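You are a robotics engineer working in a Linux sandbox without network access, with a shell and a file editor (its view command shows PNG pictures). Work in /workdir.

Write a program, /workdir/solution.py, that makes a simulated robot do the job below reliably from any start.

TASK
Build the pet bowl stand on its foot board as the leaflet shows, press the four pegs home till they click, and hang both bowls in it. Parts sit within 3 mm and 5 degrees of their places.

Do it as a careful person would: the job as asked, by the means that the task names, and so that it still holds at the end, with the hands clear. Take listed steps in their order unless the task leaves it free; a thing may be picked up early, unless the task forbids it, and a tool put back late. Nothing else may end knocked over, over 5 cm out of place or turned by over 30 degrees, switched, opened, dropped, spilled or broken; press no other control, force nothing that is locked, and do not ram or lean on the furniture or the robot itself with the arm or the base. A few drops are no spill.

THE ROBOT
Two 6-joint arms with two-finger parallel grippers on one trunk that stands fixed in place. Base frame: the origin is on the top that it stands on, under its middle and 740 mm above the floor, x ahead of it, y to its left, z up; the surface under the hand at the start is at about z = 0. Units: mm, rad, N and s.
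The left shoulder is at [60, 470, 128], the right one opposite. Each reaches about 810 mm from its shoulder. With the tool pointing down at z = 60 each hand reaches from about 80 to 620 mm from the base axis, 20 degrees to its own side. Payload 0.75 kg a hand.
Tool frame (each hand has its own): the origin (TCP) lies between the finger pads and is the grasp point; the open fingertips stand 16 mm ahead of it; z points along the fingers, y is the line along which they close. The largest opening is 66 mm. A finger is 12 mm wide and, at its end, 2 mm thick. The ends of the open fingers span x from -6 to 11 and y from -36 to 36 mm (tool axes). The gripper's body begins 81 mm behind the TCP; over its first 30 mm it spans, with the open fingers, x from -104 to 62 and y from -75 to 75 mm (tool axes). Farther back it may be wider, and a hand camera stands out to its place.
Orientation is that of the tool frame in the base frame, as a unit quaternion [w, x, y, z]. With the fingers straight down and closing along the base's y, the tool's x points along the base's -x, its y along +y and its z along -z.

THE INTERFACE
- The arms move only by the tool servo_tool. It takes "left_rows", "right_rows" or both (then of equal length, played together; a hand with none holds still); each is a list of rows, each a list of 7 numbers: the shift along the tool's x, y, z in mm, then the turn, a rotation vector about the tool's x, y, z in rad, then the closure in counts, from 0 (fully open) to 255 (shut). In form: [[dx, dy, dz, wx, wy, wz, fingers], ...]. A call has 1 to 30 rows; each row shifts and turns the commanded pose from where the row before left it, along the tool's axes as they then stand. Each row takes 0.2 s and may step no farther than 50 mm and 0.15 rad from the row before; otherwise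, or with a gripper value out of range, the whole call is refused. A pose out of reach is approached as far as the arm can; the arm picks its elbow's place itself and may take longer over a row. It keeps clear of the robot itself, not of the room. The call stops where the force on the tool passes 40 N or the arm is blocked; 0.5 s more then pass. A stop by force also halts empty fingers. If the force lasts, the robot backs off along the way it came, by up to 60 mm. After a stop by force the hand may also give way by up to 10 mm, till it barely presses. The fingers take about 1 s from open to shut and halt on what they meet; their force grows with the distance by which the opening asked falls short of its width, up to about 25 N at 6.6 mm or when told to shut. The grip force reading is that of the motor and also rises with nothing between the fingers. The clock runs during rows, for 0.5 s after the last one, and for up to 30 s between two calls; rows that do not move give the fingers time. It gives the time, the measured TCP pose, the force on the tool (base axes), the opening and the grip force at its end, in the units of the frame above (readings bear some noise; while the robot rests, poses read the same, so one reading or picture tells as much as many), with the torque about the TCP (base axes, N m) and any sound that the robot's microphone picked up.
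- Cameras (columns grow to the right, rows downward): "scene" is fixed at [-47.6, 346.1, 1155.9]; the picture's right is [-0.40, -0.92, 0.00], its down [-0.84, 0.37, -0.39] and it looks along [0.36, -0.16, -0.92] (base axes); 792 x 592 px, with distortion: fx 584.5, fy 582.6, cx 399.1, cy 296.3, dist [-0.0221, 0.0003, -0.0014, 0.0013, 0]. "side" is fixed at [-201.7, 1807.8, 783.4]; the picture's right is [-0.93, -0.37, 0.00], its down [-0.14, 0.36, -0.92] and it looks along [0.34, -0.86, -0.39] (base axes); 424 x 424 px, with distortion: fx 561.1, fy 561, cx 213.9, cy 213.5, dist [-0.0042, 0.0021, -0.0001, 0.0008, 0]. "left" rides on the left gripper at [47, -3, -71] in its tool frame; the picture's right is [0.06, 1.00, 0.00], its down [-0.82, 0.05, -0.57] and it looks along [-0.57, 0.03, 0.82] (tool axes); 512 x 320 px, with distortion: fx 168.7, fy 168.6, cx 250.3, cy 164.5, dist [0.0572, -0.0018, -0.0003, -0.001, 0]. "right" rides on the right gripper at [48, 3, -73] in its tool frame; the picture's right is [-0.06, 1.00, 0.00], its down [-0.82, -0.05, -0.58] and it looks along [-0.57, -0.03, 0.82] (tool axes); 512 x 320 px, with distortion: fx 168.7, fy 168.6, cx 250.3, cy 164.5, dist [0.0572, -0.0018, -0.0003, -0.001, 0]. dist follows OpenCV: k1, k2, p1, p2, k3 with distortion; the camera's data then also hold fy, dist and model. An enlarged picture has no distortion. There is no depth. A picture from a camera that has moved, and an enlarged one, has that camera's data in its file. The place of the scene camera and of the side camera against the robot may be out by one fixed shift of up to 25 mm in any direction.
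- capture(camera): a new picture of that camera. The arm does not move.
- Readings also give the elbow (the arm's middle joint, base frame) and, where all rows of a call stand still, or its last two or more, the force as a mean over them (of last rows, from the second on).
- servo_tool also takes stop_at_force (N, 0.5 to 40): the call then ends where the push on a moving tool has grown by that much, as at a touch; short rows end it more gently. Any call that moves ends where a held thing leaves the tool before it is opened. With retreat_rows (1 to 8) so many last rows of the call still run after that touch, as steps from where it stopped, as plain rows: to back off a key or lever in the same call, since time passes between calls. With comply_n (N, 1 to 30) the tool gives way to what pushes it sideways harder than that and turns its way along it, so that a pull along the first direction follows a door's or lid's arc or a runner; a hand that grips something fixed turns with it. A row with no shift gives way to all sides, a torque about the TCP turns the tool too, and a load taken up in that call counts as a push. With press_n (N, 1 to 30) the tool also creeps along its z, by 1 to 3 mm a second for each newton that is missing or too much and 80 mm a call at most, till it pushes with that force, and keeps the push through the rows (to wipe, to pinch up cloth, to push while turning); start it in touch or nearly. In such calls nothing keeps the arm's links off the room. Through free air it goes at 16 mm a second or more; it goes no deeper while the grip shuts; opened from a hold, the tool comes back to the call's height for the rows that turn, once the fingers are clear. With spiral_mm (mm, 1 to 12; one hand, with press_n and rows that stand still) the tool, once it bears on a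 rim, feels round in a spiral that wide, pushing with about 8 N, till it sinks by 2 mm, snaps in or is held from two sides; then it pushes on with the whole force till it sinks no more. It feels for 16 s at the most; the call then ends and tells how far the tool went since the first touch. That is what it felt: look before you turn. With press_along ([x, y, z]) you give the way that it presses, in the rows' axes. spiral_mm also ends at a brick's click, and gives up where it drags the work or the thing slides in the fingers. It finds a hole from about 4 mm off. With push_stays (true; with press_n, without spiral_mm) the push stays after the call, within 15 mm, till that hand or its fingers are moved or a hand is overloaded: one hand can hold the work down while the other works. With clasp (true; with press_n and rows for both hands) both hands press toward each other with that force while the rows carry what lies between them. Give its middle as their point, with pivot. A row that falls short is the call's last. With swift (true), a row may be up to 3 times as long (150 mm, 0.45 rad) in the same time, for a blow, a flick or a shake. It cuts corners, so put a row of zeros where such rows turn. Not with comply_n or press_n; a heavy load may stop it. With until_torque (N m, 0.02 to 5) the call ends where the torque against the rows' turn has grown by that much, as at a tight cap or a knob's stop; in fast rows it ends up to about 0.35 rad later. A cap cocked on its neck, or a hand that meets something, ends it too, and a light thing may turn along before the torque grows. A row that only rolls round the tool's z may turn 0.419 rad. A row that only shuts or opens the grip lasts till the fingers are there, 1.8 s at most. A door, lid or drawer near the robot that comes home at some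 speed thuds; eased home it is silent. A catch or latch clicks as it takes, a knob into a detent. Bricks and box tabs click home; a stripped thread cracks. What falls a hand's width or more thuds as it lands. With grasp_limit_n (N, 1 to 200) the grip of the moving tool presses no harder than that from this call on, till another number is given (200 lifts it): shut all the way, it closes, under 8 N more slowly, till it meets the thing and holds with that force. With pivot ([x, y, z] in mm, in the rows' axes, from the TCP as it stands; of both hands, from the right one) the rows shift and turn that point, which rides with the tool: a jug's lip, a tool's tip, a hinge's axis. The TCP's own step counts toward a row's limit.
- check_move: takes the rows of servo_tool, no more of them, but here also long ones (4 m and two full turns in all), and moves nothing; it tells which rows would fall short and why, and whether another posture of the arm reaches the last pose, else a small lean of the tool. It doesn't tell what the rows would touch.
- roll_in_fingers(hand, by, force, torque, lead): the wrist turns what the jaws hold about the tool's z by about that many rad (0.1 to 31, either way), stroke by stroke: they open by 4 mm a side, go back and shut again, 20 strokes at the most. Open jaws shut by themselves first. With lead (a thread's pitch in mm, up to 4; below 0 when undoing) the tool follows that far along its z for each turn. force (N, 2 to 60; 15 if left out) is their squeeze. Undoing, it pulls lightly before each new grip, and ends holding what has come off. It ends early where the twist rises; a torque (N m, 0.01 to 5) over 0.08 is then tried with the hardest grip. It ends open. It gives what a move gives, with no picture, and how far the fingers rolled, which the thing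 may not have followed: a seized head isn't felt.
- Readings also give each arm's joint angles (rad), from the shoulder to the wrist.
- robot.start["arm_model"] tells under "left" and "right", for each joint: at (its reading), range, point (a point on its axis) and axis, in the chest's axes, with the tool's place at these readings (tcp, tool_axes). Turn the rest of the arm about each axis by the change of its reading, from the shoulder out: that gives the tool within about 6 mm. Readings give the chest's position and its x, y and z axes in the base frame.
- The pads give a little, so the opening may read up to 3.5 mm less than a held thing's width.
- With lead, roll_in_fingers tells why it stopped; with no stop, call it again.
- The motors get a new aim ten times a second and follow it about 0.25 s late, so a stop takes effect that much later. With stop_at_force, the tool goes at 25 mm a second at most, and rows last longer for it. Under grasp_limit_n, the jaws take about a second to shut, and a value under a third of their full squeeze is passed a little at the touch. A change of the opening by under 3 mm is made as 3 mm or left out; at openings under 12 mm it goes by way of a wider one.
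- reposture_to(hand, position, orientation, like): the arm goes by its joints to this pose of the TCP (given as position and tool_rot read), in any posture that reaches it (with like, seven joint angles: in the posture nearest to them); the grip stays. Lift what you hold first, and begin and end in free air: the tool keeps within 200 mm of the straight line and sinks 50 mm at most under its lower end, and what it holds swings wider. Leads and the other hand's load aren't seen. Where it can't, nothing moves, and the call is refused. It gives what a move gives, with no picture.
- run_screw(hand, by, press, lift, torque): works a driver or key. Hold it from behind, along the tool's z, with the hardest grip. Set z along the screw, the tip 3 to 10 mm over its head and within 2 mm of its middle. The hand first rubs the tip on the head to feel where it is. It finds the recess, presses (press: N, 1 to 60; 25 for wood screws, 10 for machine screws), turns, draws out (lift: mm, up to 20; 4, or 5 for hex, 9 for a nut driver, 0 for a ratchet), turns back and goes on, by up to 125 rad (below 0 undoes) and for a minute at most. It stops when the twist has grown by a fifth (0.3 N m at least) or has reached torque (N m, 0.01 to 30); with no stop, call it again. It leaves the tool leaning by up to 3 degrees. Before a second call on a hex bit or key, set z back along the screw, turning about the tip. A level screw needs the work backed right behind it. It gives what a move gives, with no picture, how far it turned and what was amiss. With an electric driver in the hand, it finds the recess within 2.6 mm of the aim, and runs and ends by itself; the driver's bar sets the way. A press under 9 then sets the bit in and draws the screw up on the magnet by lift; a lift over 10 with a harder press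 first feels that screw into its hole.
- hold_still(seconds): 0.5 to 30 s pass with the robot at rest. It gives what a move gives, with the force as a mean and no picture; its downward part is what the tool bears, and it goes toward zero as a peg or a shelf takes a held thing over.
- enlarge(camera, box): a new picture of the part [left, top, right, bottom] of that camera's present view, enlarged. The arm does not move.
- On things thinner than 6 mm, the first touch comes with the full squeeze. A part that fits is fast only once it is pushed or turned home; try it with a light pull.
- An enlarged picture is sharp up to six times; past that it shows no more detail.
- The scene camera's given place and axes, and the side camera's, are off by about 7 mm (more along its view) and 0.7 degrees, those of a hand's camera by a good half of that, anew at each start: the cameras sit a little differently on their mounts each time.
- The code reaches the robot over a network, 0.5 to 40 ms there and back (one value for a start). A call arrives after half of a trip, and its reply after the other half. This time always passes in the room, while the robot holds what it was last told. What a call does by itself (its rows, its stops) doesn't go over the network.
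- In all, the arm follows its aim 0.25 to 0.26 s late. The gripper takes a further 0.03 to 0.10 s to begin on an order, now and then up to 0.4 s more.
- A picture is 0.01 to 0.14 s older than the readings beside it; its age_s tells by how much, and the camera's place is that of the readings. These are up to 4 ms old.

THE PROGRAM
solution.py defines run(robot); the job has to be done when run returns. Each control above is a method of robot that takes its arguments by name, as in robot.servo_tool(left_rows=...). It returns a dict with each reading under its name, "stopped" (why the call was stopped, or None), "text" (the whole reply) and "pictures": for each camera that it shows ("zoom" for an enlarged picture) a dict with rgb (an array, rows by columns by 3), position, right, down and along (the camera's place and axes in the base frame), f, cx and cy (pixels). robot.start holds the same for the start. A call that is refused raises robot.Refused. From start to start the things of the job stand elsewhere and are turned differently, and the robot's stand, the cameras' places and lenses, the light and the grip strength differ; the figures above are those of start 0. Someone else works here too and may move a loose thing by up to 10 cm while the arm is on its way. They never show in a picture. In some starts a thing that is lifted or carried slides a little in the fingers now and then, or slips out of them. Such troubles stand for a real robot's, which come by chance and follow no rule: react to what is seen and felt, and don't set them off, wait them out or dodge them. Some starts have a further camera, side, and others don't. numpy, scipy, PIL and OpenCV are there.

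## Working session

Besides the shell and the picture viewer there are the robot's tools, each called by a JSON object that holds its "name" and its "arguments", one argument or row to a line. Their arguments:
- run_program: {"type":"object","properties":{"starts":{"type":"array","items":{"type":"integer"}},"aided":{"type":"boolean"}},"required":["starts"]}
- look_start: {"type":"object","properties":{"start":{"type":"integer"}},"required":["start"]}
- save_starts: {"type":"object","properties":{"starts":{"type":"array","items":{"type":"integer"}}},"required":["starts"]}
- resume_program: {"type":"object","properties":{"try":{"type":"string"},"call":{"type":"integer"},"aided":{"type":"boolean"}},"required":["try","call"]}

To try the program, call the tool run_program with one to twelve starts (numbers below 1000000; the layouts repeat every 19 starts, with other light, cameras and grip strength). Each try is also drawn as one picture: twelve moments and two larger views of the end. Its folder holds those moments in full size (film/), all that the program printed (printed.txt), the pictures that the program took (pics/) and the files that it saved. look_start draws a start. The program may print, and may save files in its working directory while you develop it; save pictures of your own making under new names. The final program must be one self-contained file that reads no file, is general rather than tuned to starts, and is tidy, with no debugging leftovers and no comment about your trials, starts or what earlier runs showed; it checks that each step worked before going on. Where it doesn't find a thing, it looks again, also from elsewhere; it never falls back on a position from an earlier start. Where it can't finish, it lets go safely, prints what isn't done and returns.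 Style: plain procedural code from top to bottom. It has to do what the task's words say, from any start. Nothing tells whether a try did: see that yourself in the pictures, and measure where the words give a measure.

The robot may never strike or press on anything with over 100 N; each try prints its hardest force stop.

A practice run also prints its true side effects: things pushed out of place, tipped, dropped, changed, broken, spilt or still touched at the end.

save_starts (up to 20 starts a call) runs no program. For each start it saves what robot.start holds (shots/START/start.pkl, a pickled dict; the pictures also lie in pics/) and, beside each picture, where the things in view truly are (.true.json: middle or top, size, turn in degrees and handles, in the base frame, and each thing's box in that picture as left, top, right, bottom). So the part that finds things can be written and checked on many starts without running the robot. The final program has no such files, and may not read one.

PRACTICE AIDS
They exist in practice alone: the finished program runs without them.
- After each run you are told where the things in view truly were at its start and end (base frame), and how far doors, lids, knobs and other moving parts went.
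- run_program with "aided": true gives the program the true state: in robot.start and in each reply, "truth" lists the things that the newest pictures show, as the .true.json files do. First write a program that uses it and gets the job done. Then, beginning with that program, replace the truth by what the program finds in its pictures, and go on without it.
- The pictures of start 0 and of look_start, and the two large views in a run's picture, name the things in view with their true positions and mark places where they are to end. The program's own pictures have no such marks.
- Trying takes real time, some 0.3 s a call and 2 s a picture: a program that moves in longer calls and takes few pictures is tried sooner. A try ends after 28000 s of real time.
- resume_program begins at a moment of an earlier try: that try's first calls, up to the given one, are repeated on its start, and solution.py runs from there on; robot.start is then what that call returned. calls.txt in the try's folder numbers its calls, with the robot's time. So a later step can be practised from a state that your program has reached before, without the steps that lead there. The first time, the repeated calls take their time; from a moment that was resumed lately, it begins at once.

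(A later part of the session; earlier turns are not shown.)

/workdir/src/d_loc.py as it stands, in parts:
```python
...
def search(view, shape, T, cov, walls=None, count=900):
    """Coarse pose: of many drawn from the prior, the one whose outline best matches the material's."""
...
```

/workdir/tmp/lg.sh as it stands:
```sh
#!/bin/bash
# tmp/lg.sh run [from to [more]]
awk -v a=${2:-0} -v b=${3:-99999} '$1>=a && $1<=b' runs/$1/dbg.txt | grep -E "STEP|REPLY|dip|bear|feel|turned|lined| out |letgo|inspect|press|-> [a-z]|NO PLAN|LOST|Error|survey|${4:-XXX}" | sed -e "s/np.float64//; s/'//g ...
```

View /workdir/tmp/o.png

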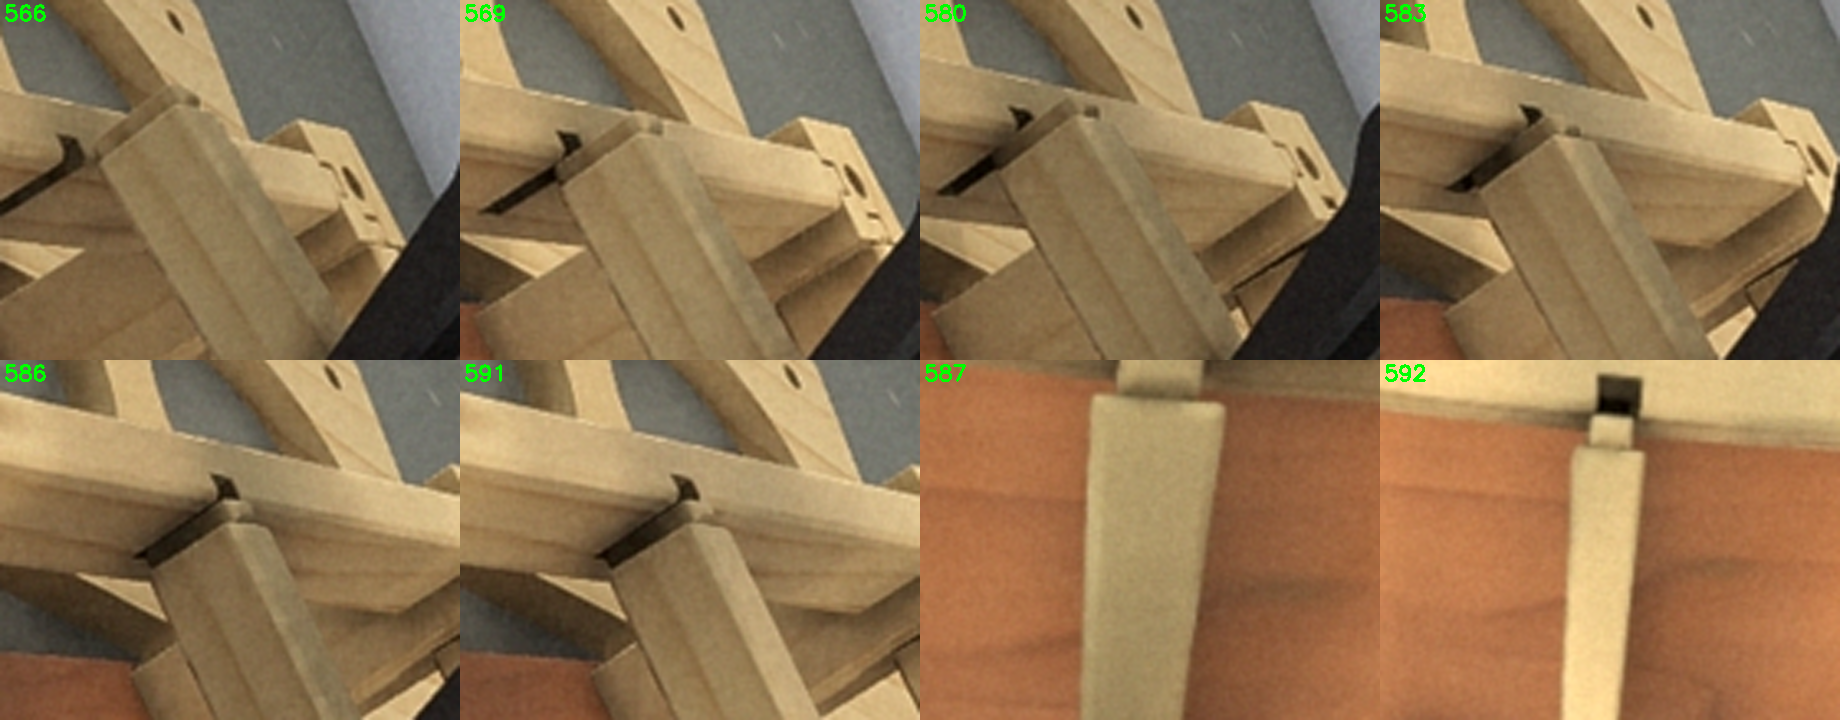

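```bash
cd /workdir && python3 - <<'E'
import glob,re,collections
import numpy as np
S=collections.defaultdict(list)
for f in sorted(glob.glob('runs/03[78]_*/dbg.txt')):
    seat=None
    for l in open(f):
        m=re.search(r'STEP place \w+ (\d+)',l)
        if m: seat=int(m[1]); first=True
        m=re.search(r'inspect True \[\[(.*?)\] \[(.*?)\]\]',l)
        if m and seat in (5,6,7,8,9):
            a,b=(np.array(x.split(),float) for x in m.groups())
            S['long' if seat<7 else 'end' if seat<9 else 'cross'].append((f[14:17],a[0],-b[0],a[2],b[2],first)); first=False
for k,v in S.items():
    w=np.array([x[1:5] for x in v if x[5]])
    print(k,len(w),'splay',np.percentile(w[:,0]+w[:,1],[5,25,50,75,95]).round(1),'worst end',np.percentile(w[:,:2].max(1),[50,75,90,100]).round(1),'proud',np.percentile(w[:,2:].max(1),[5,50,75,90,100]).round(1),'re-inspects',sum(not x[5] for x in v))
print([x[:5] for x in S['cross']])
E
```

```text
long 43 splay [-0.6 -0.2  0.   0.2  0.5] worst end [0.3 0.5 0.9 3.4] proud [-0.4  0.4  0.6  0.9  1.4] re-inspects 1
end 42 splay [-0.4 -0.2  0.   0.1  0.4] worst end [0.3 0.5 0.9 1.7] proud [-0.4  0.2  0.3  0.6  4.7] re-inspects 3
cross 20 splay [-0.1  0.2  0.4  0.9  4.3] worst end [0.6 1.1 1.5 3.8] proud [-0.9  0.4  0.8  2.1  2.7] re-inspects 3
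[('209', np.float64(0.3), np.float64(0.0), np.float64(2.7), np.float64(0.3)), ('209', np.float64(1.5), np.float64(-0.5), np.float64(0.9), np.float64(1.4)), ('211', np.float64(0.7), np.float64(-0.3), np.float64(0.5), np.float64(0.7)), ('214', np.float64(1.4), np.float64(-0.5), np.float64(0.3), np.float64(-0.0)), ('216', np.float64(-0.0), np.float64(0.1), np.float64(0.2), np.float64(-0.1)), ('222', np.float64(0.2), np.float64(0.7), np.float64(2.1), np.float64(0.8)), ('222', np.float64(0.1), np.float64(0.9), np.float64(-0.1), np.float64(-0.4)), ('224', np.float64(0.2), np.float64(0.6), np.float64(0.2), np.float64(0.5)), ('225', np.float64(1.0), np.float64(-0.1), np.float64(0.6), np.float64(-0.2)), ('227', np.float64(0.5), np.float64(-0.1), np.float64(0.8), np.float64(1.2)), ('228', np.float64(0.4), np.float64(-0.1), np.float64(-0.1), np.float64(-0.3)), ('229', np.float64(0.3), np.float64(-0.1), np.float64(-0.1), np.float64(0.2)), ('231', np.float64(0.5), np.float64(-0.6), np.float64(0.4), np.float64(-0.2)), ('232', np.float64(0.5), np.float64(0.4), np.float64(-0.9), np.float64(-1.3)), ('234', np.float64(1.4), np.float64(3.8), np.float64(-0.3), np.float64(0.1)), ('236', np.float64(0.2), np.float64(-0.5), np.float64(-1.8), np.float64(-0.7)), ('237', np.float64(2.0), np.float64(2.2), np.float64(2.4), np.float64(2.4)), ('237', np.float64(1.0), np.float64(-0.9), np.float64(-3.5), np.float64(0.4)), ('238', np.float64(1.4), np.float64(-1.5), np.float64(0.2), np.float64(0.7)), ('239', np.float64(-0.8), np.float64(0.9), np.float64(0.4), np.float64(0.4)), ('240', np.float64(0.9), np.float64(-0.7), np.float64(-1.2), np.float64(-0.9)), ('241', np.float64(1.4), np.float64(-0.7), np.float64(0.0), np.float64(0.9)), ('242', np.float64(-0.1), np.float64(0.4), np.float64(0.2), np.float64(0.1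))]
```

```bash
cd /workdir && tmp/lg.sh 038_start234 | awk '/STEP place (left|right) 10/{p=1} p' | cut -c1-135 | head -75
```

```text
753 736 STEP place left 10 53.6 [(left, 14)] 0.0 cpu 0
768 750 lined 0.0 tilt 1 [[-0.1 0.3 3.5] [0.5 0.3 2.7] [-0.1 -1.0 2.9] [0.5 -1.0 2.1]] [-0.3 0.1 -0.3]
769 752 dip 1.8 [[-0.5 0.6 1.4] [-0.1 0.6 0.7] [-0.5 -0.1 2.0] [-0.1 -0.1 1.3]] [-0.3 -0.1 -0.2] F [-2.1, 5.3, -1.4]
769 752 letgo [[-0.5 0.6 1.4] [-0.1 0.6 0.7] [-0.5 -0.1 2.0] [-0.1 -0.1 1.3]] [-0.3 -0.1 -0.2] F [-2.1, 5.3, -1.4]
775 756 inspect True [[-0.8 0.3 1.8] [-0.7 0.3 1.0] [-0.8 0.0 2.0] [-0.7 0.0 1.2]] [-0.4 -0. -0.1] sd [0.3 0.2 0.3 0.2 0.1 0.1]
775 756 STEP pick right peg 4 46 [(right, 3)] 1.7 cpu 1
790 776 STEP place right 11 44.6 [(right, 13)] 0.8 cpu 0
805 791 lined 0 tilt 42 [[0.2 -0.3 32.6]] [ 0.7 0.4 -0. ]
806 793 dip 7.1 [[-0.4 1.6 24.4]] [1.4 1.1 0. ] F [0.7, 0.2, 2.8]
808 793 out [0] 0 [[-1.4 1.1 24.1]] [1.2 2.3 0.1]
811 795 out [0] 0 [[0.5 1.2 19.4]] [ 0.1 -0.6 0.4]
814 796 out [0] 0 [[-0.2 -1.4 15.1]] [-1. -0.9 -0.2]
817 798 out [0] 0 [[-0.1 -1.3 14.7]] [-0.6 -0.5 -0.3]
820 800 out [0] 0 [[0.4 -1.4 14.2]] [-0.7 -0.8 -0.1]
823 801 out [0] 0 [[0.4 -1.0 12.7]] [-0.4 -1.2 -0.1]
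826 802 out [0] 0 [[-0.5 -1.0 12.2]] [-0.4 -0.5 -0.1]
826 802 letgo [[-0.5 -1.0 12.2]] [-0.4 -0.5 -0.1] F [-6.9, -5.9, 3.0]
832 807 inspect True [[-0.1 -0.5 12.3]] [ 0.5 -1.1 0.1] sd [0.6 0.6 0.4 0.7 1.3 2. ]
844 823 dip 4.0 [[-0.1 -0.5 12.3]] [ 0.4 -1. 0.1] F [-2.7, -5.5, -0.5]
845 825 bear 10 None short [ 2.9 0.4 -4.4] tilt 16 F [3.8, 5.4, 18.5]
846 825 REPLY servo_tool [heard: snap]
846 826 bear 17 None short [ 3.3 2. -0.8] tilt 16 F [2.4, 4.0, 20.5]
848 831 pressed right
848 831 STEP pick left peg 1 46 [(left, 3)] 2.4 cpu 3
859 848 STEP place left 14 44.6 [(left, 13)] 1.0 cpu 1
874 865 lined 0 tilt 43 [[0.1 0.2 32.9]] [-0.4 0.9 -0.4]
875 867 dip 7.4 [[0.8 -0.7 26.2]] [-0.7 -1.2 -0.6] F [-0.8, -0.2, 3.6]
877 867 out [0] 0 [[0.8 -0.3 26.1]] [-0.1 -1.3 -0.6]
880 868 out [0] 0 [[-0.3 -0.0 17.4]] [-0.1 -0. -0.3]
883 870 out [0] 0 [[-0.1 -2.4 15.1]] [-1.3 -0.1 -0.4]
886 872 out [0] 0 [[-0.9 -2.5 15.1]] [ 0.3 0.5 -0.1]
886 872 letgo [[-0.9 -2.5 15.1]] [ 0.3 0.5 -0.1] F [-4.5, -0.3, 24.6]
892 876 inspect True [[1.2 1.1 15.8]] [-2.1 -3. 0. ] sd [0.5 0.4 0.4 0.8 1.4 2. ]
899 884 dip 4.0 [[1.1 1.1 15.8]] [-2.3 -2.8 0. ] F [0.3, 2.0, 3.4]
900 884 REPLY servo_tool [stopped in row 5 (left hand): the force on the tool passed its limit at 49 N (the readings are from after the
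900 886 bear 10 stopped in row 5 (left hand): the force on the tool passed its limit at 49 N (the readings are from after the stop); th
902 889 pressed left
905 889 inspect True [[0.6 -0.3 15.7]] [-0.2 -0.1 0. ] sd [0.7 0.4 0.5 0.8 1.8 2. ]
914 899 dip 4.0 [[0.4 -0.4 15.7]] [-0.2 0.1 0.1] F [-3.2, 4.0, 4.0]
915 899 REPLY servo_tool [stopped in row 5 (left hand): the force on the tool passed its limit at 47 N (the readings are from after the
915 900 bear 10 stopped in row 5 (left hand): the force on the tool passed its limit at 47 N (the readings are from after the stop); th
917 904 pressed left
920 904 inspect True [[-0.0 -0.7 15.9]] [ 3.4 -5.6 0.2] sd [0.7 0.4 0.5 0.8 1.7 2. ]
927 911 dip 4.0 [[-0.4 -0.8 15.9]] [ 3.4 -5.1 0.5] F [-0.3, 0.2, 5.1]
928 911 REPLY servo_tool [stopped in row 4 (left hand): the force on the tool passed its limit at 47 N (the readings are from after the
928 912 bear 10 stopped in row 4 (left hand): the force on the tool passed its limit at 47 N (the readings are from after the stop); th
930 916 pressed left
933 916 inspect True [[-0.2 -0.1 15.7]] [ 3.6 -5.7 0.5] sd [0.7 0.4 0.5 0.8 1.7 2. ]
941 924 dip 4.0 [[-0.7 -0.3 15.7]] [ 3.7 -5. 0.8] F [-2.3, 3.4, -1.6]
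942 924 REPLY servo_tool [stopped in row 5 (left hand): the force on the tool passed its limit at 51 N (the readings are from after the
942 926 bear 10 stopped in row 5 (left hand): the force on the tool passed its limit at 51 N (the readings are from after the stop); th
944 929 pressed left
947 929 inspect True [[-0.1 -0.1 15.7]] [ 4.3 -6.1 0.3] sd [0.7 0.4 0.5 0.8 1.8 2. ]
955 937 dip 4.0 [[-0.5 -0.2 15.7]] [ 4.4 -5.4 0.7] F [-2.0, 1.3, 12.1]
956 937 REPLY servo_tool [stopped in row 4 (left hand): the force on the tool passed its limit at 50 N (the readings are from after the
956 938 bear 10 stopped in row 4 (left hand): the force on the tool passed its limit at 50 N (the readings are from after the stop); th
958 942 pressed left
958 942 make_sure left peg 1 14 -> does not go home cpu 3.8
958 942 place . -> does not go home cpu 6.1
972 959 survey -> . cpu 2.6
972 959 STEP pick left peg 1 46 [(left, 2)] -0.1 cpu 0
983 979 STEP place left 13 44.6 [(left, 13)] -0.1 cpu 0
997 991 lined 0 tilt 18 [[-0.5 0.3 33.4]] [ 0.8 -0.2 0.1]
998 992 dip 7.9 [[0.2 -0.2 23.6]] [ 2. -1.3 0.4] F [-1.3, -0.3, 2.5]
1000 992 out [0] 0 [[0.3 -0.0 23.8]] [ 1.9 -1.4 0.4]
1003 994 out [0] 0 [[0.1 0.2 16.0]] [-0.1 0.3 -0. ]
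1006 996 out [0] 0 [[-0.4 -0.0 10.7]] [ 0.1 0.5 -0. ]
1006 996 letgo [[-0.4 -0.0 10.7]] [ 0.1 0.5 -0. ] F [-3.4, 3.1, 12.8]
1012 1000 inspect True [[0.0 0.8 10.5]] [-0.7 1.8 -0.1] sd [0.6 0.7 0.6 1. 1.2 2. ]
1019 1009 dip 4.0 [[-0.0 0.8 10.6]] [-0.8 1.6 -0.2] F [-1.6, 2.4, 6.0]
1020 1009 REPLY servo_tool [heard: snap]
1020 1010 bear 10 None short [0.3 1.1 0.4] tilt 0 F [-1.4, -2.7, 19.4]
1022 1014 pressed left
1022 1014 STEP pick right peg 2 46 [(right, 7), (right, 4)] 2.1 cpu 3
1033 1030 STEP put down right 44.6 [(right, 13), (right, 4)] 2.1 cpu 3
```

```bash
cd /workdir && tmp/lg.sh 038_start234 | awk '/STEP place (left|right) [56] /{p=1} /STEP place (left|right) 10/{p=0} p' | cut -c1-125
```

```text
315 366 STEP place left 6 41.3 [(left, 152)] -0.0 cpu 0
332 382 lined -133.0 tilt 3 [[2.6 -0.5 30.4] [2.1 -0.5 47.5]] [-0.2 -3.7 -0. ]
333 384 dip 7.4 [[0.7 0.0 23.2] [0.6 0.9 32.0]] [-0.9 -1.9 0.2] F [-2.3, 3.9, -1.3]
335 384 out [0 1] 0 [[0.8 -0.1 23.2] [0.7 1.0 31.6]] [-1.2 -1.8 0.2]
346 391 lined 133.0 tilt 3 [[-0.9 -1.3 20.1] [-1.1 -0.4 30.3]] [ 0.2 -2.2 0.2]
347 393 dip 7.3 [[-1.5 -1.0 16.1] [-1.5 -0.5 22.2]] [-0.2 -1.3 0.1] F [-0.7, 1.2, 0.6]
349 393 out [0 0] 0 [[-1.5 -1.2 15.6] [-1.6 -0.5 22.0]] [-0.3 -1.4 0.1]
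352 394 out [0 0] 0 [[1.9 -0.2 12.4] [1.9 -0.0 14.4]] [-0.2 -0.4 0. ]
355 396 out [0 0] 0 [[1.8 -0.3 7.1] [1.8 -0.1 8.7]] [-0. -0.4 0.1]
358 398 out [0 0] 0 [[2.3 -0.3 3.5] [2.3 -0.2 6.7]] [ 0. -0.7 0. ]
361 400 out [0 0] 0 [[0.7 -0.7 1.8] [0.7 -0.9 4.0]] [-0.1 -0.5 -0. ]
361 400 letgo [[0.7 -0.7 1.8] [0.7 -0.9 4.0]] [-0.1 -0.5 -0. ] F [0.3, -1.4, 6.3]
367 404 inspect True [[-0.3 0.0 0.4] [-0.2 -0.4 0.0]] [-1.2 0.1 -0.1] sd [0.4 0.3 0.3 0.8 0.2 0.1]
370 404 STEP pick left long rail 2 42 [(left, 1), (left, 4)] 1.1 cpu 1
382 420 STEP put down left 41.3 [(left, 152), (left, 4)] 1.0 cpu 0
387 426 dip 4.0 
387 426 letgo
391 430 STEP pick left long rail 2 42 [(left, 4)] 0.1 cpu 0
401 444 STEP place left 5 41.3 [(left, 152)] 0.0 cpu 0
417 461 lined 133.0 tilt 3 [[-2.7 -0.3 46.7] [-3.2 -0.2 31.5]] [-0.1 3.3 0. ]
418 463 dip 8.5 [[-1.6 0.8 28.3] [-1.8 -0.3 20.3]] [ 0.9 1.8 -0.2] F [-1.8, 5.1, -0.2]
420 463 out [1 0] 0 [[-1.1 0.4 28.2] [-1.4 -0.7 20.6]] [ 0.6 1.7 -0.2]
427 466 lined -133.0 tilt 2 [[1.7 -0.4 30.6] [1.3 -0.1 21.8]] [0.1 1.9 0.1]
428 468 dip 7.6 [[2.1 0.3 20.8] [1.9 1.4 15.6]] [0.8 1.2 0.2] F [-0.2, -0.5, 2.6]
430 468 out [0 0] 0 [[2.1 0.2 20.6] [1.9 1.1 15.6]] [0.7 1.1 0.2]
433 470 out [0 0] 0 [[-0.8 -1.9 9.3] [-1.0 -0.3 8.8]] [-0.3 0.1 0.4]
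436 472 out [0 0] 0 [[-0.1 -1.1 0.8] [-0.3 -0.3 1.0]] [-0.1 -0. 0.2]
436 472 letgo [[-0.1 -1.1 0.8] [-0.3 -0.3 1.0]] [-0.1 -0. 0.2] F [1.2, -2.3, 2.9]
442 476 inspect True [[0.5 -1.1 -0.2] [-0.1 -0.3 0.6]] [-2.9 -0.1 0.2] sd [0.3 0.2 0.2 0.7 0.1 0.1]
445 476 STEP pick left end rail 1 42 [(left, 5)] -0.0 cpu 0
456 491 STEP place left 8 40.9 [(left, 60)] 0.0 cpu 0
473 507 lined 54.0 tilt 6 [[-2.1 0.2 42.8] [-2.7 -0.1 30.5]] [ 1. 6.4 -0.2]
474 509 dip 7.5 [[-2.8 0.7 35.4] [-3.2 0.5 24.8]] [ 0.4 5.5 -0.1] F [-0.2, -0.1, 6.9]
475 510 dip 1.8 [[-2.7 0.6 35.1] [-3.1 0.4 24.6]] [ 0.4 5.5 -0.1] F [-0.9, 0.8, 6.8]
477 510 out [1 1] 1 [[-2.8 1.1 34.0] [-3.0 0.6 26.6]] [ 0.3 3.9 -0.3]
488 517 lined 54.0 tilt 8 [[-2.7 -0.7 41.6] [-2.9 1.0 31.2]] [1.4 5.5 0.8]
489 518 dip 8.2 [[-2.4 -1.1 33.3] [-2.5 0.8 24.7]] [0.4 4.5 1. ] F [-1.1, 0.9, 5.2]
490 520 dip 1.7 [[-2.5 -1.5 31.7] [-2.5 0.7 23.7]] [0.3 4.2 1.1] F [-1.4, 0.2, 5.4]
492 520 out [1 1] 1 [[-2.6 -1.5 30.6] [-2.4 0.5 26.3]] [0.2 2.2 1.1]
503 527 lined 54.0 tilt 10 [[-3.4 0.2 41.4] [-3.8 0.1 31.9]] [ 1. 5. -0.1]
504 528 dip 8.9 [[-3.0 0.4 31.1] [-3.2 0.2 23.7]] [-0.1 3.9 -0.1] F [0.3, -1.2, 7.9]
506 528 out [1 1] 1 [[-3.3 0.6 29.5] [-3.3 0.1 26.7]] [-0.2 1.4 -0.3]
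512 530 lined 54.0 tilt 13 [[-3.6 2.2 41.5] [-3.9 2.1 31.9]] [ 0.2 5. -0.1]
513 533 dip 8.9 [[-3.4 2.1 32.4] [-3.6 2.0 24.4]] [-1. 4.2 -0. ] F [1.0, -0.2, 6.6]
515 533 out [1 1] 1 [[-3.5 2.1 30.9] [-3.4 1.9 26.8]] [-1.1 2.1 -0.1]
528 542 lined 54.0 tilt 17 [[-3.7 -0.7 42.9] [-4.2 -0.9 31.3]] [ 1.1 6.1 -0.1]
529 543 dip 8.3 [[-4.0 -1.6 32.3] [-4.3 -1.8 22.9]] [-0.5 4.9 -0.1] F [-0.8, 1.9, 2.9]
531 543 out [1 0] 0 [[-4.1 -1.7 33.2] [-4.4 -1.8 23.1]] [-0.6 5.2 -0. ]
538 546 lined -54.0 tilt 15 [[1.3 0.7 31.9] [1.1 0.7 23.4]] [0.2 4.4 0. ]
539 548 dip 8.9 [[1.8 -1.3 21.5] [1.7 -0.6 14.7]] [-1.4 3.5 0.4] F [0.3, 0.6, 3.8]
541 548 out [0 0] 0 [[1.6 -1.5 21.5] [1.5 -0.7 14.7]] [-1.4 3.5 0.5]
544 550 out [0 0] 0 [[-0.2 -0.1 10.2] [-0.0 -0.6 9.7]] [-0. 0.2 -0.3]
547 552 out [0 0] 0 [[-0.9 0.1 6.2] [-0.8 -0.2 5.7]] [ 0.5 0.1 -0.2]
550 553 out [0 0] 0 [[-1.5 0.1 4.3] [-1.4 -0.3 2.9]] [ 0.5 0.7 -0.2]
550 553 letgo [[-1.5 0.1 4.3] [-1.4 -0.3 2.9]] [ 0.5 0.7 -0.2] F [-2.7, 1.9, 16.1]
556 558 inspect True [[-0.2 -0.3 0.5] [-0.2 -0.9 -0.4]] [-2.2 0.5 -0.3] sd [0.2 0.2 0.3 0.8 0.4 0.3]
556 558 STEP pick left end rail 2 42 [(left, 2)] 0.4 cpu 0
567 573 STEP place left 7 40.9 [(left, 60)] 0.3 cpu 0
579 585 lined 54.0 tilt 25 [[-2.6 0.6 40.3] [-2.9 0.6 31.7]] [ 0.2 4.6 -0. ]
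580 587 dip 8.7 [[-1.2 0.8 30.8] [-1.4 1.0 22.3]] [-0.6 4.5 0.1] F [-0.6, 2.3, 2.5]
582 587 out [1 0] 0 [[-1.1 0.9 30.4] [-1.3 1.0 22.5]] [-0.7 4.2 0. ]
594 595 lined -54.0 tilt 25 [[1.8 0.0 31.0] [1.4 0.9 22.0]] [0.9 4.8 0.4]
595 596 dip 8.0 [[2.4 -0.7 22.7] [2.0 0.4 14.2]] [0.2 4.5 0.5] F [0.3, 1.9, 0.9]
597 596 out [0 0] 0 [[1.9 -0.8 22.7] [1.5 0.2 14.1]] [0.1 4.6 0.5]
600 599 out [0 0] 0 [[0.3 0.8 8.8] [0.3 1.4 9.3]] [ 0.3 -0.3 0.3]
603 600 out [0 0] 0 [[-0.3 0.3 0.6] [-0.3 1.0 0.7]] [ 0.3 -0. 0.4]
603 600 letgo [[-0.3 0.3 0.6] [-0.3 1.0 0.7]] [ 0.3 -0. 0.4] F [0.1, -2.8, 5.9]
609 605 inspect True [[1.1 -0.7 0.3] [0.9 -0.8 0.2]] [-2.5 0.1 -0.1] sd [0.3 0.3 0.2 0.7 0.4 0.2]
609 605 STEP pick right cross rail 42 [(right, 3), (left, 1)] 1.9 cpu 2
624 627 STEP put down right 40.9 [(right, 60), (left, 1)] 1.7 cpu 2
631 638 dip 2.7 
631 638 letgo
635 643 STEP pick left cross rail 42 [(left, 1)] 0.4 cpu 0
649 662 STEP place left 9 40.9 [(left, 60)] 0.2 cpu 0
664 676 lined 60.0 tilt 23 [[-1.3 -0.2 32.7] [-1.9 0.7 24.6]] [-0.3 4.2 0.4]
665 678 dip 9.6 [[-1.6 -1.4 24.2] [-2.1 0.0 16.5]] [-1.5 4. 0.8] F [1.8, 0.2, 5.7]
666 679 dip 1.5 [[-2.4 -2.6 22.1] [-2.9 -0.7 14.8]] [-1.7 3.8 0.9] F [-0.3, 0.5, 7.8]
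668 679 out [1 1] 1 [[-2.1 -2.9 19.1] [-2.4 -0.6 18.1]] [-1.6 0.8 1.1]
675 682 lined 60.0 tilt 26 [[-0.9 1.8 33.8] [-1.6 1.2 24.2]] [ 0.3 4.6 -0.3]
676 684 dip 9.2 [[-1.2 2.1 23.8] [-1.9 1.1 15.0]] [-0.9 4.2 -0.4] F [-0.7, 1.9, 4.7]
678 684 out [1 1] 1 [[-0.9 1.7 20.5] [-1.2 0.8 18.4]] [-1. 1. -0.4]
686 688 lined 60.0 tilt 29 [[-1.1 -0.4 33.8] [-2.1 -0.0 24.6]] [0.6 4.4 0.2]
687 690 dip 9.6 [[-2.4 -2.7 23.9] [-3.3 -1.9 15.6]] [-0.8 4. 0.4] F [0.3, 1.1, 4.6]
689 690 out [1 0] 0 [[-2.4 -2.7 22.4] [-3.2 -2.0 16.7]] [-0.8 2.7 0.4]
699 696 lined -60.0 tilt 30 [[0.7 -0.1 24.5] [-0.3 1.2 16.0]] [0.1 4. 0.6]
700 697 dip 9.5 [[0.4 -0.7 14.6] [-0.5 0.3 6.3]] [-1.5 3.9 0.5] F [1.7, 3.2, 3.3]
702 697 out [0 1] 1 [[1.8 -0.8 5.1] [0.6 0.3 16.9]] [-1.5 -5.6 0.5]
708 699 lined 60.0 tilt 31 [[0.3 -0.5 14.6] [-0.8 0.1 24.2]] [-0.2 -4.5 0.3]
709 700 dip 9.2 [[-0.1 -0.6 4.8] [-1.2 -0.1 14.5]] [-1.4 -4.6 0.2] F [-0.7, 0.0, 5.3]
711 700 out [0 1] 1 [[1.5 -0.7 1.4] [-0.6 -0.4 18.8]] [-1.5 -8.3 0.1]
719 705 lined 60.0 tilt 34 [[0.1 0.1 11.5] [-0.7 1.8 22.6]] [ 0.3 -5.2 0.8]
720 706 dip 7.6 [[-0.0 -1.4 4.9] [-0.8 0.9 15.8]] [-0.5 -5.2 1.1] F [0.8, -1.1, 6.3]
722 706 out [0 1] 1 [[0.1 -1.5 2.6] [-1.2 0.6 18.5]] [-0.7 -7.5 0.9]
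731 711 lined 60.0 tilt 37 [[-0.1 -2.0 13.5] [-0.9 -0.8 23.9]] [ 0.4 -4.9 0.6]
732 713 dip 8.9 [[-1.1 -3.1 3.0] [-1.9 -0.9 14.1]] [-1. -5.3 1. ] F [-3.3, 5.7, 2.1]
734 713 out [0 0] 0 [[-1.2 -3.1 2.4] [-2.1 -1.0 14.4]] [-1.1 -5.7 0.9]
737 716 out [0 0] 0 [[-1.1 -0.8 -0.5] [-1.4 -0.4 0.1]] [-0.1 -0.2 0.2]
737 716 letgo [[-1.1 -0.8 -0.5] [-1.4 -0.4 0.1]] [-0.1 -0.2 0.2] F [1.2, -0.3, 3.6]
743 720 inspect True [[1.4 -0.4 -0.3] [-3.8 0.6 0.1]] [-2.1 -0.1 0.5] sd [0.4 0.4 0.3 1. 0.3 0.2]
743 720 STEP pick left top 55.5 [(left, 0)] 0.0 cpu 0
```

```bash
cd /workdir && tmp/lg.sh 038_start237 322 520 | cut -c1-125
```

```text
322 391 STEP place left 5 41.2 [(left, 152)] 0.0 cpu 0
341 411 lined -133.0 tilt 5 [[2.5 -0.3 31.0] [2.1 -0.1 40.9]] [-0.7 -2.1 0. ]
342 413 dip 8.0 [[1.6 0.5 21.5] [1.2 1.2 30.9]] [ 0.9 -2. 0.2] F [0.1, 1.5, 0.8]
344 413 out [0 1] 0 [[1.7 0.4 22.3] [1.4 1.8 30.4]] [ 1. -1.7 0.3]
354 419 lined 133.0 tilt 5 [[-1.4 -1.3 21.4] [-1.7 0.1 30.4]] [-0.2 -1.9 0.3]
355 420 dip 7.4 [[-1.5 -1.9 13.8] [-1.8 -0.7 22.8]] [ 1. -1.9 0.3] F [-1.4, 5.1, -1.4]
357 420 out [0 0] 1 [[-1.4 -1.5 15.3] [-1.6 -0.7 19.4]] [ 1.2 -0.9 0.2]
360 422 out [0 0] 0 [[-0.6 -1.1 7.5] [-0.7 -0.7 7.3]] [0.3 0. 0.1]
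363 424 out [0 0] 0 [[-0.5 -1.5 0.3] [-0.6 -1.1 0.8]] [ 0.2 -0.1 0.1]
363 424 letgo [[-0.5 -1.5 0.3] [-0.6 -1.1 0.8]] [ 0.2 -0.1 0.1] F [0.4, 0.6, 5.1]
369 428 inspect True [[0.2 2.6 -0.9] [-0.1 2.0 -0.5]] [ 4.4 -0.1 -0.1] sd [0.3 0.3 0.3 0.8 0.2 0.1]
372 428 STEP pick left long rail 1 42 [(left, 40)] 0.6 cpu 0
384 446 STEP place left 6 41.0 [(left, 152)] 0.3 cpu 0
399 462 lined -133.0 tilt 18 [[3.4 0.1 30.7] [2.9 1.5 43.5]] [ 1. -2.8 0.3]
400 464 dip 7.7 [[2.7 -0.1 22.5] [2.4 2.1 32.7]] [-1.7 -2.2 0.4] F [0.8, 2.8, 0.4]
402 464 out [0 1] 0 [[2.9 -0.4 22.6] [2.5 2.3 33.2]] [-1.7 -2.3 0.5]
412 470 lined 133.0 tilt 18 [[-1.1 0.0 21.4] [-1.5 0.5 31.9]] [ 1.1 -2.3 0.1]
413 471 dip 8.9 [[-2.3 -1.1 14.6] [-2.5 -0.7 20.9]] [-1.4 -1.4 0.1] F [1.1, 0.9, 1.3]
415 471 out [0 0] 0 [[-1.9 -1.3 14.5] [-2.2 -0.7 21.2]] [-1.4 -1.4 0.1]
418 473 out [0 0] 0 [[-0.5 -0.2 8.5] [-0.7 -0.3 8.2]] [-0.3 0.1 -0. ]
420 475 out [0 0] 0 [[0.1 -0.6 -0.3] [-0.2 0.2 1.7]] [-0.1 -0.5 0.2]
420 475 letgo [[0.1 -0.6 -0.3] [-0.2 0.2 1.7]] [-0.1 -0.5 0.2] F [0.7, 0.4, 5.1]
426 479 inspect True [[0.3 -0.3 0.0] [0.1 0.4 1.4]] [-0.8 -0.3 0.1] sd [0.3 0.2 0.3 0.7 0.2 0.1]
429 479 STEP pick left end rail 2 42 [(left, 0)] -0.0 cpu 0
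440 499 STEP place left 8 40.8 [(left, 60)] 0.0 cpu 0
453 511 lined 54.0 tilt 5 [[-1.7 0.2 43.0] [-2.3 0.1 32.7]] [-0.2 5.4 -0. ]
454 513 dip 9.7 [[-1.7 -0.1 30.0] [-2.2 -0.0 22.9]] [0.8 3.7 0. ] F [-3.8, 3.3, -1.3]
456 513 out [1 0] 0 [[-1.7 -0.0 30.0] [-2.1 0.1 22.9]] [0.8 3.7 0. ]
464 517 lined -54.0 tilt 5 [[1.8 -0.3 32.4] [1.2 -0.5 23.8]] [-0.2 4.5 -0.1]
465 518 dip 9.4 [[2.6 0.6 21.2] [2.3 0.4 15.2]] [ 0.7 3.1 -0.1] F [-1.4, -0.5, 1.8]
467 518 out [0 0] 0 [[2.3 0.5 21.6] [1.9 0.3 15.6]] [ 0.7 3.1 -0.1]
470 520 out [0 0] 0 [[0.6 -1.3 9.2] [0.4 -1.1 10.7]] [-0.2 -0.8 0.1]
473 522 out [0 0] 0 [[0.9 -0.9 1.3] [0.7 -0.7 2.5]] [ 0.1 -0.7 0.1]
473 522 letgo [[0.9 -0.9 1.3] [0.7 -0.7 2.5]] [ 0.1 -0.7 0.1] F [0.4, -0.6, 2.9]
479 526 inspect True [[-0.7 -0.2 0.1] [-0.7 -0.8 -0.1]] [-1. 0.1 -0.3] sd [0.3 0.2 0.3 0.8 0.4 0.2]
479 526 STEP pick left end rail 1 42 [(left, 0)] -0.0 cpu 0
490 541 STEP place left 7 40.8 [(left, 60)] 0.0 cpu 0
493 549 travel right . -> fell short 
500 553 lined 54.0 tilt 5 [[-2.0 0.3 43.7] [-3.2 -0.3 32.1]] [ 0. 6.2 -0.3]
501 554 dip 9.1 [[-1.7 0.9 32.1] [-2.6 -0.0 23.8]] [-0.6 4.4 -0.5] F [-0.1, 2.0, 0.5]
502 554 out [1 0] 0 [[-2.0 0.8 32.3] [-3.1 -0.2 22.1]] [-0.7 5.5 -0.5]
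506 556 lined -54.0 tilt 3 [[1.8 -0.3 32.6] [0.8 -0.1 24.5]] [0. 4.3 0.1]
507 557 dip 9.6 [[3.2 -0.8 23.0] [2.4 -0.8 18.1]] [-0.3 2.6 -0. ] F [-0.6, -1.2, 2.5]
508 557 out [0 0] 0 [[3.0 -0.8 23.3] [2.2 -1.0 17.8]] [-0.3 2.9 -0.1]
510 559 out [0 0] 1 [[-0.1 0.0 16.3] [-0.8 -0.4 11.2]] [ 0.2 2.7 -0.2]
510 559 letgo [[-0.1 0.0 16.3] [-0.8 -0.4 11.2]] [ 0.2 2.7 -0.2] F [-0.2, 6.3, -4.0]
518 568 inspect True [[-0.6 1.3 -0.4] [-0.2 1.4 -0.5]] [3.6 0. 0. ] sd [0.2 0.3 0.4 0.7 0.4 0.3]
518 568 STEP pick right cross rail 42 [(right, 0), (left, 0)] 0.8 cpu 1
```

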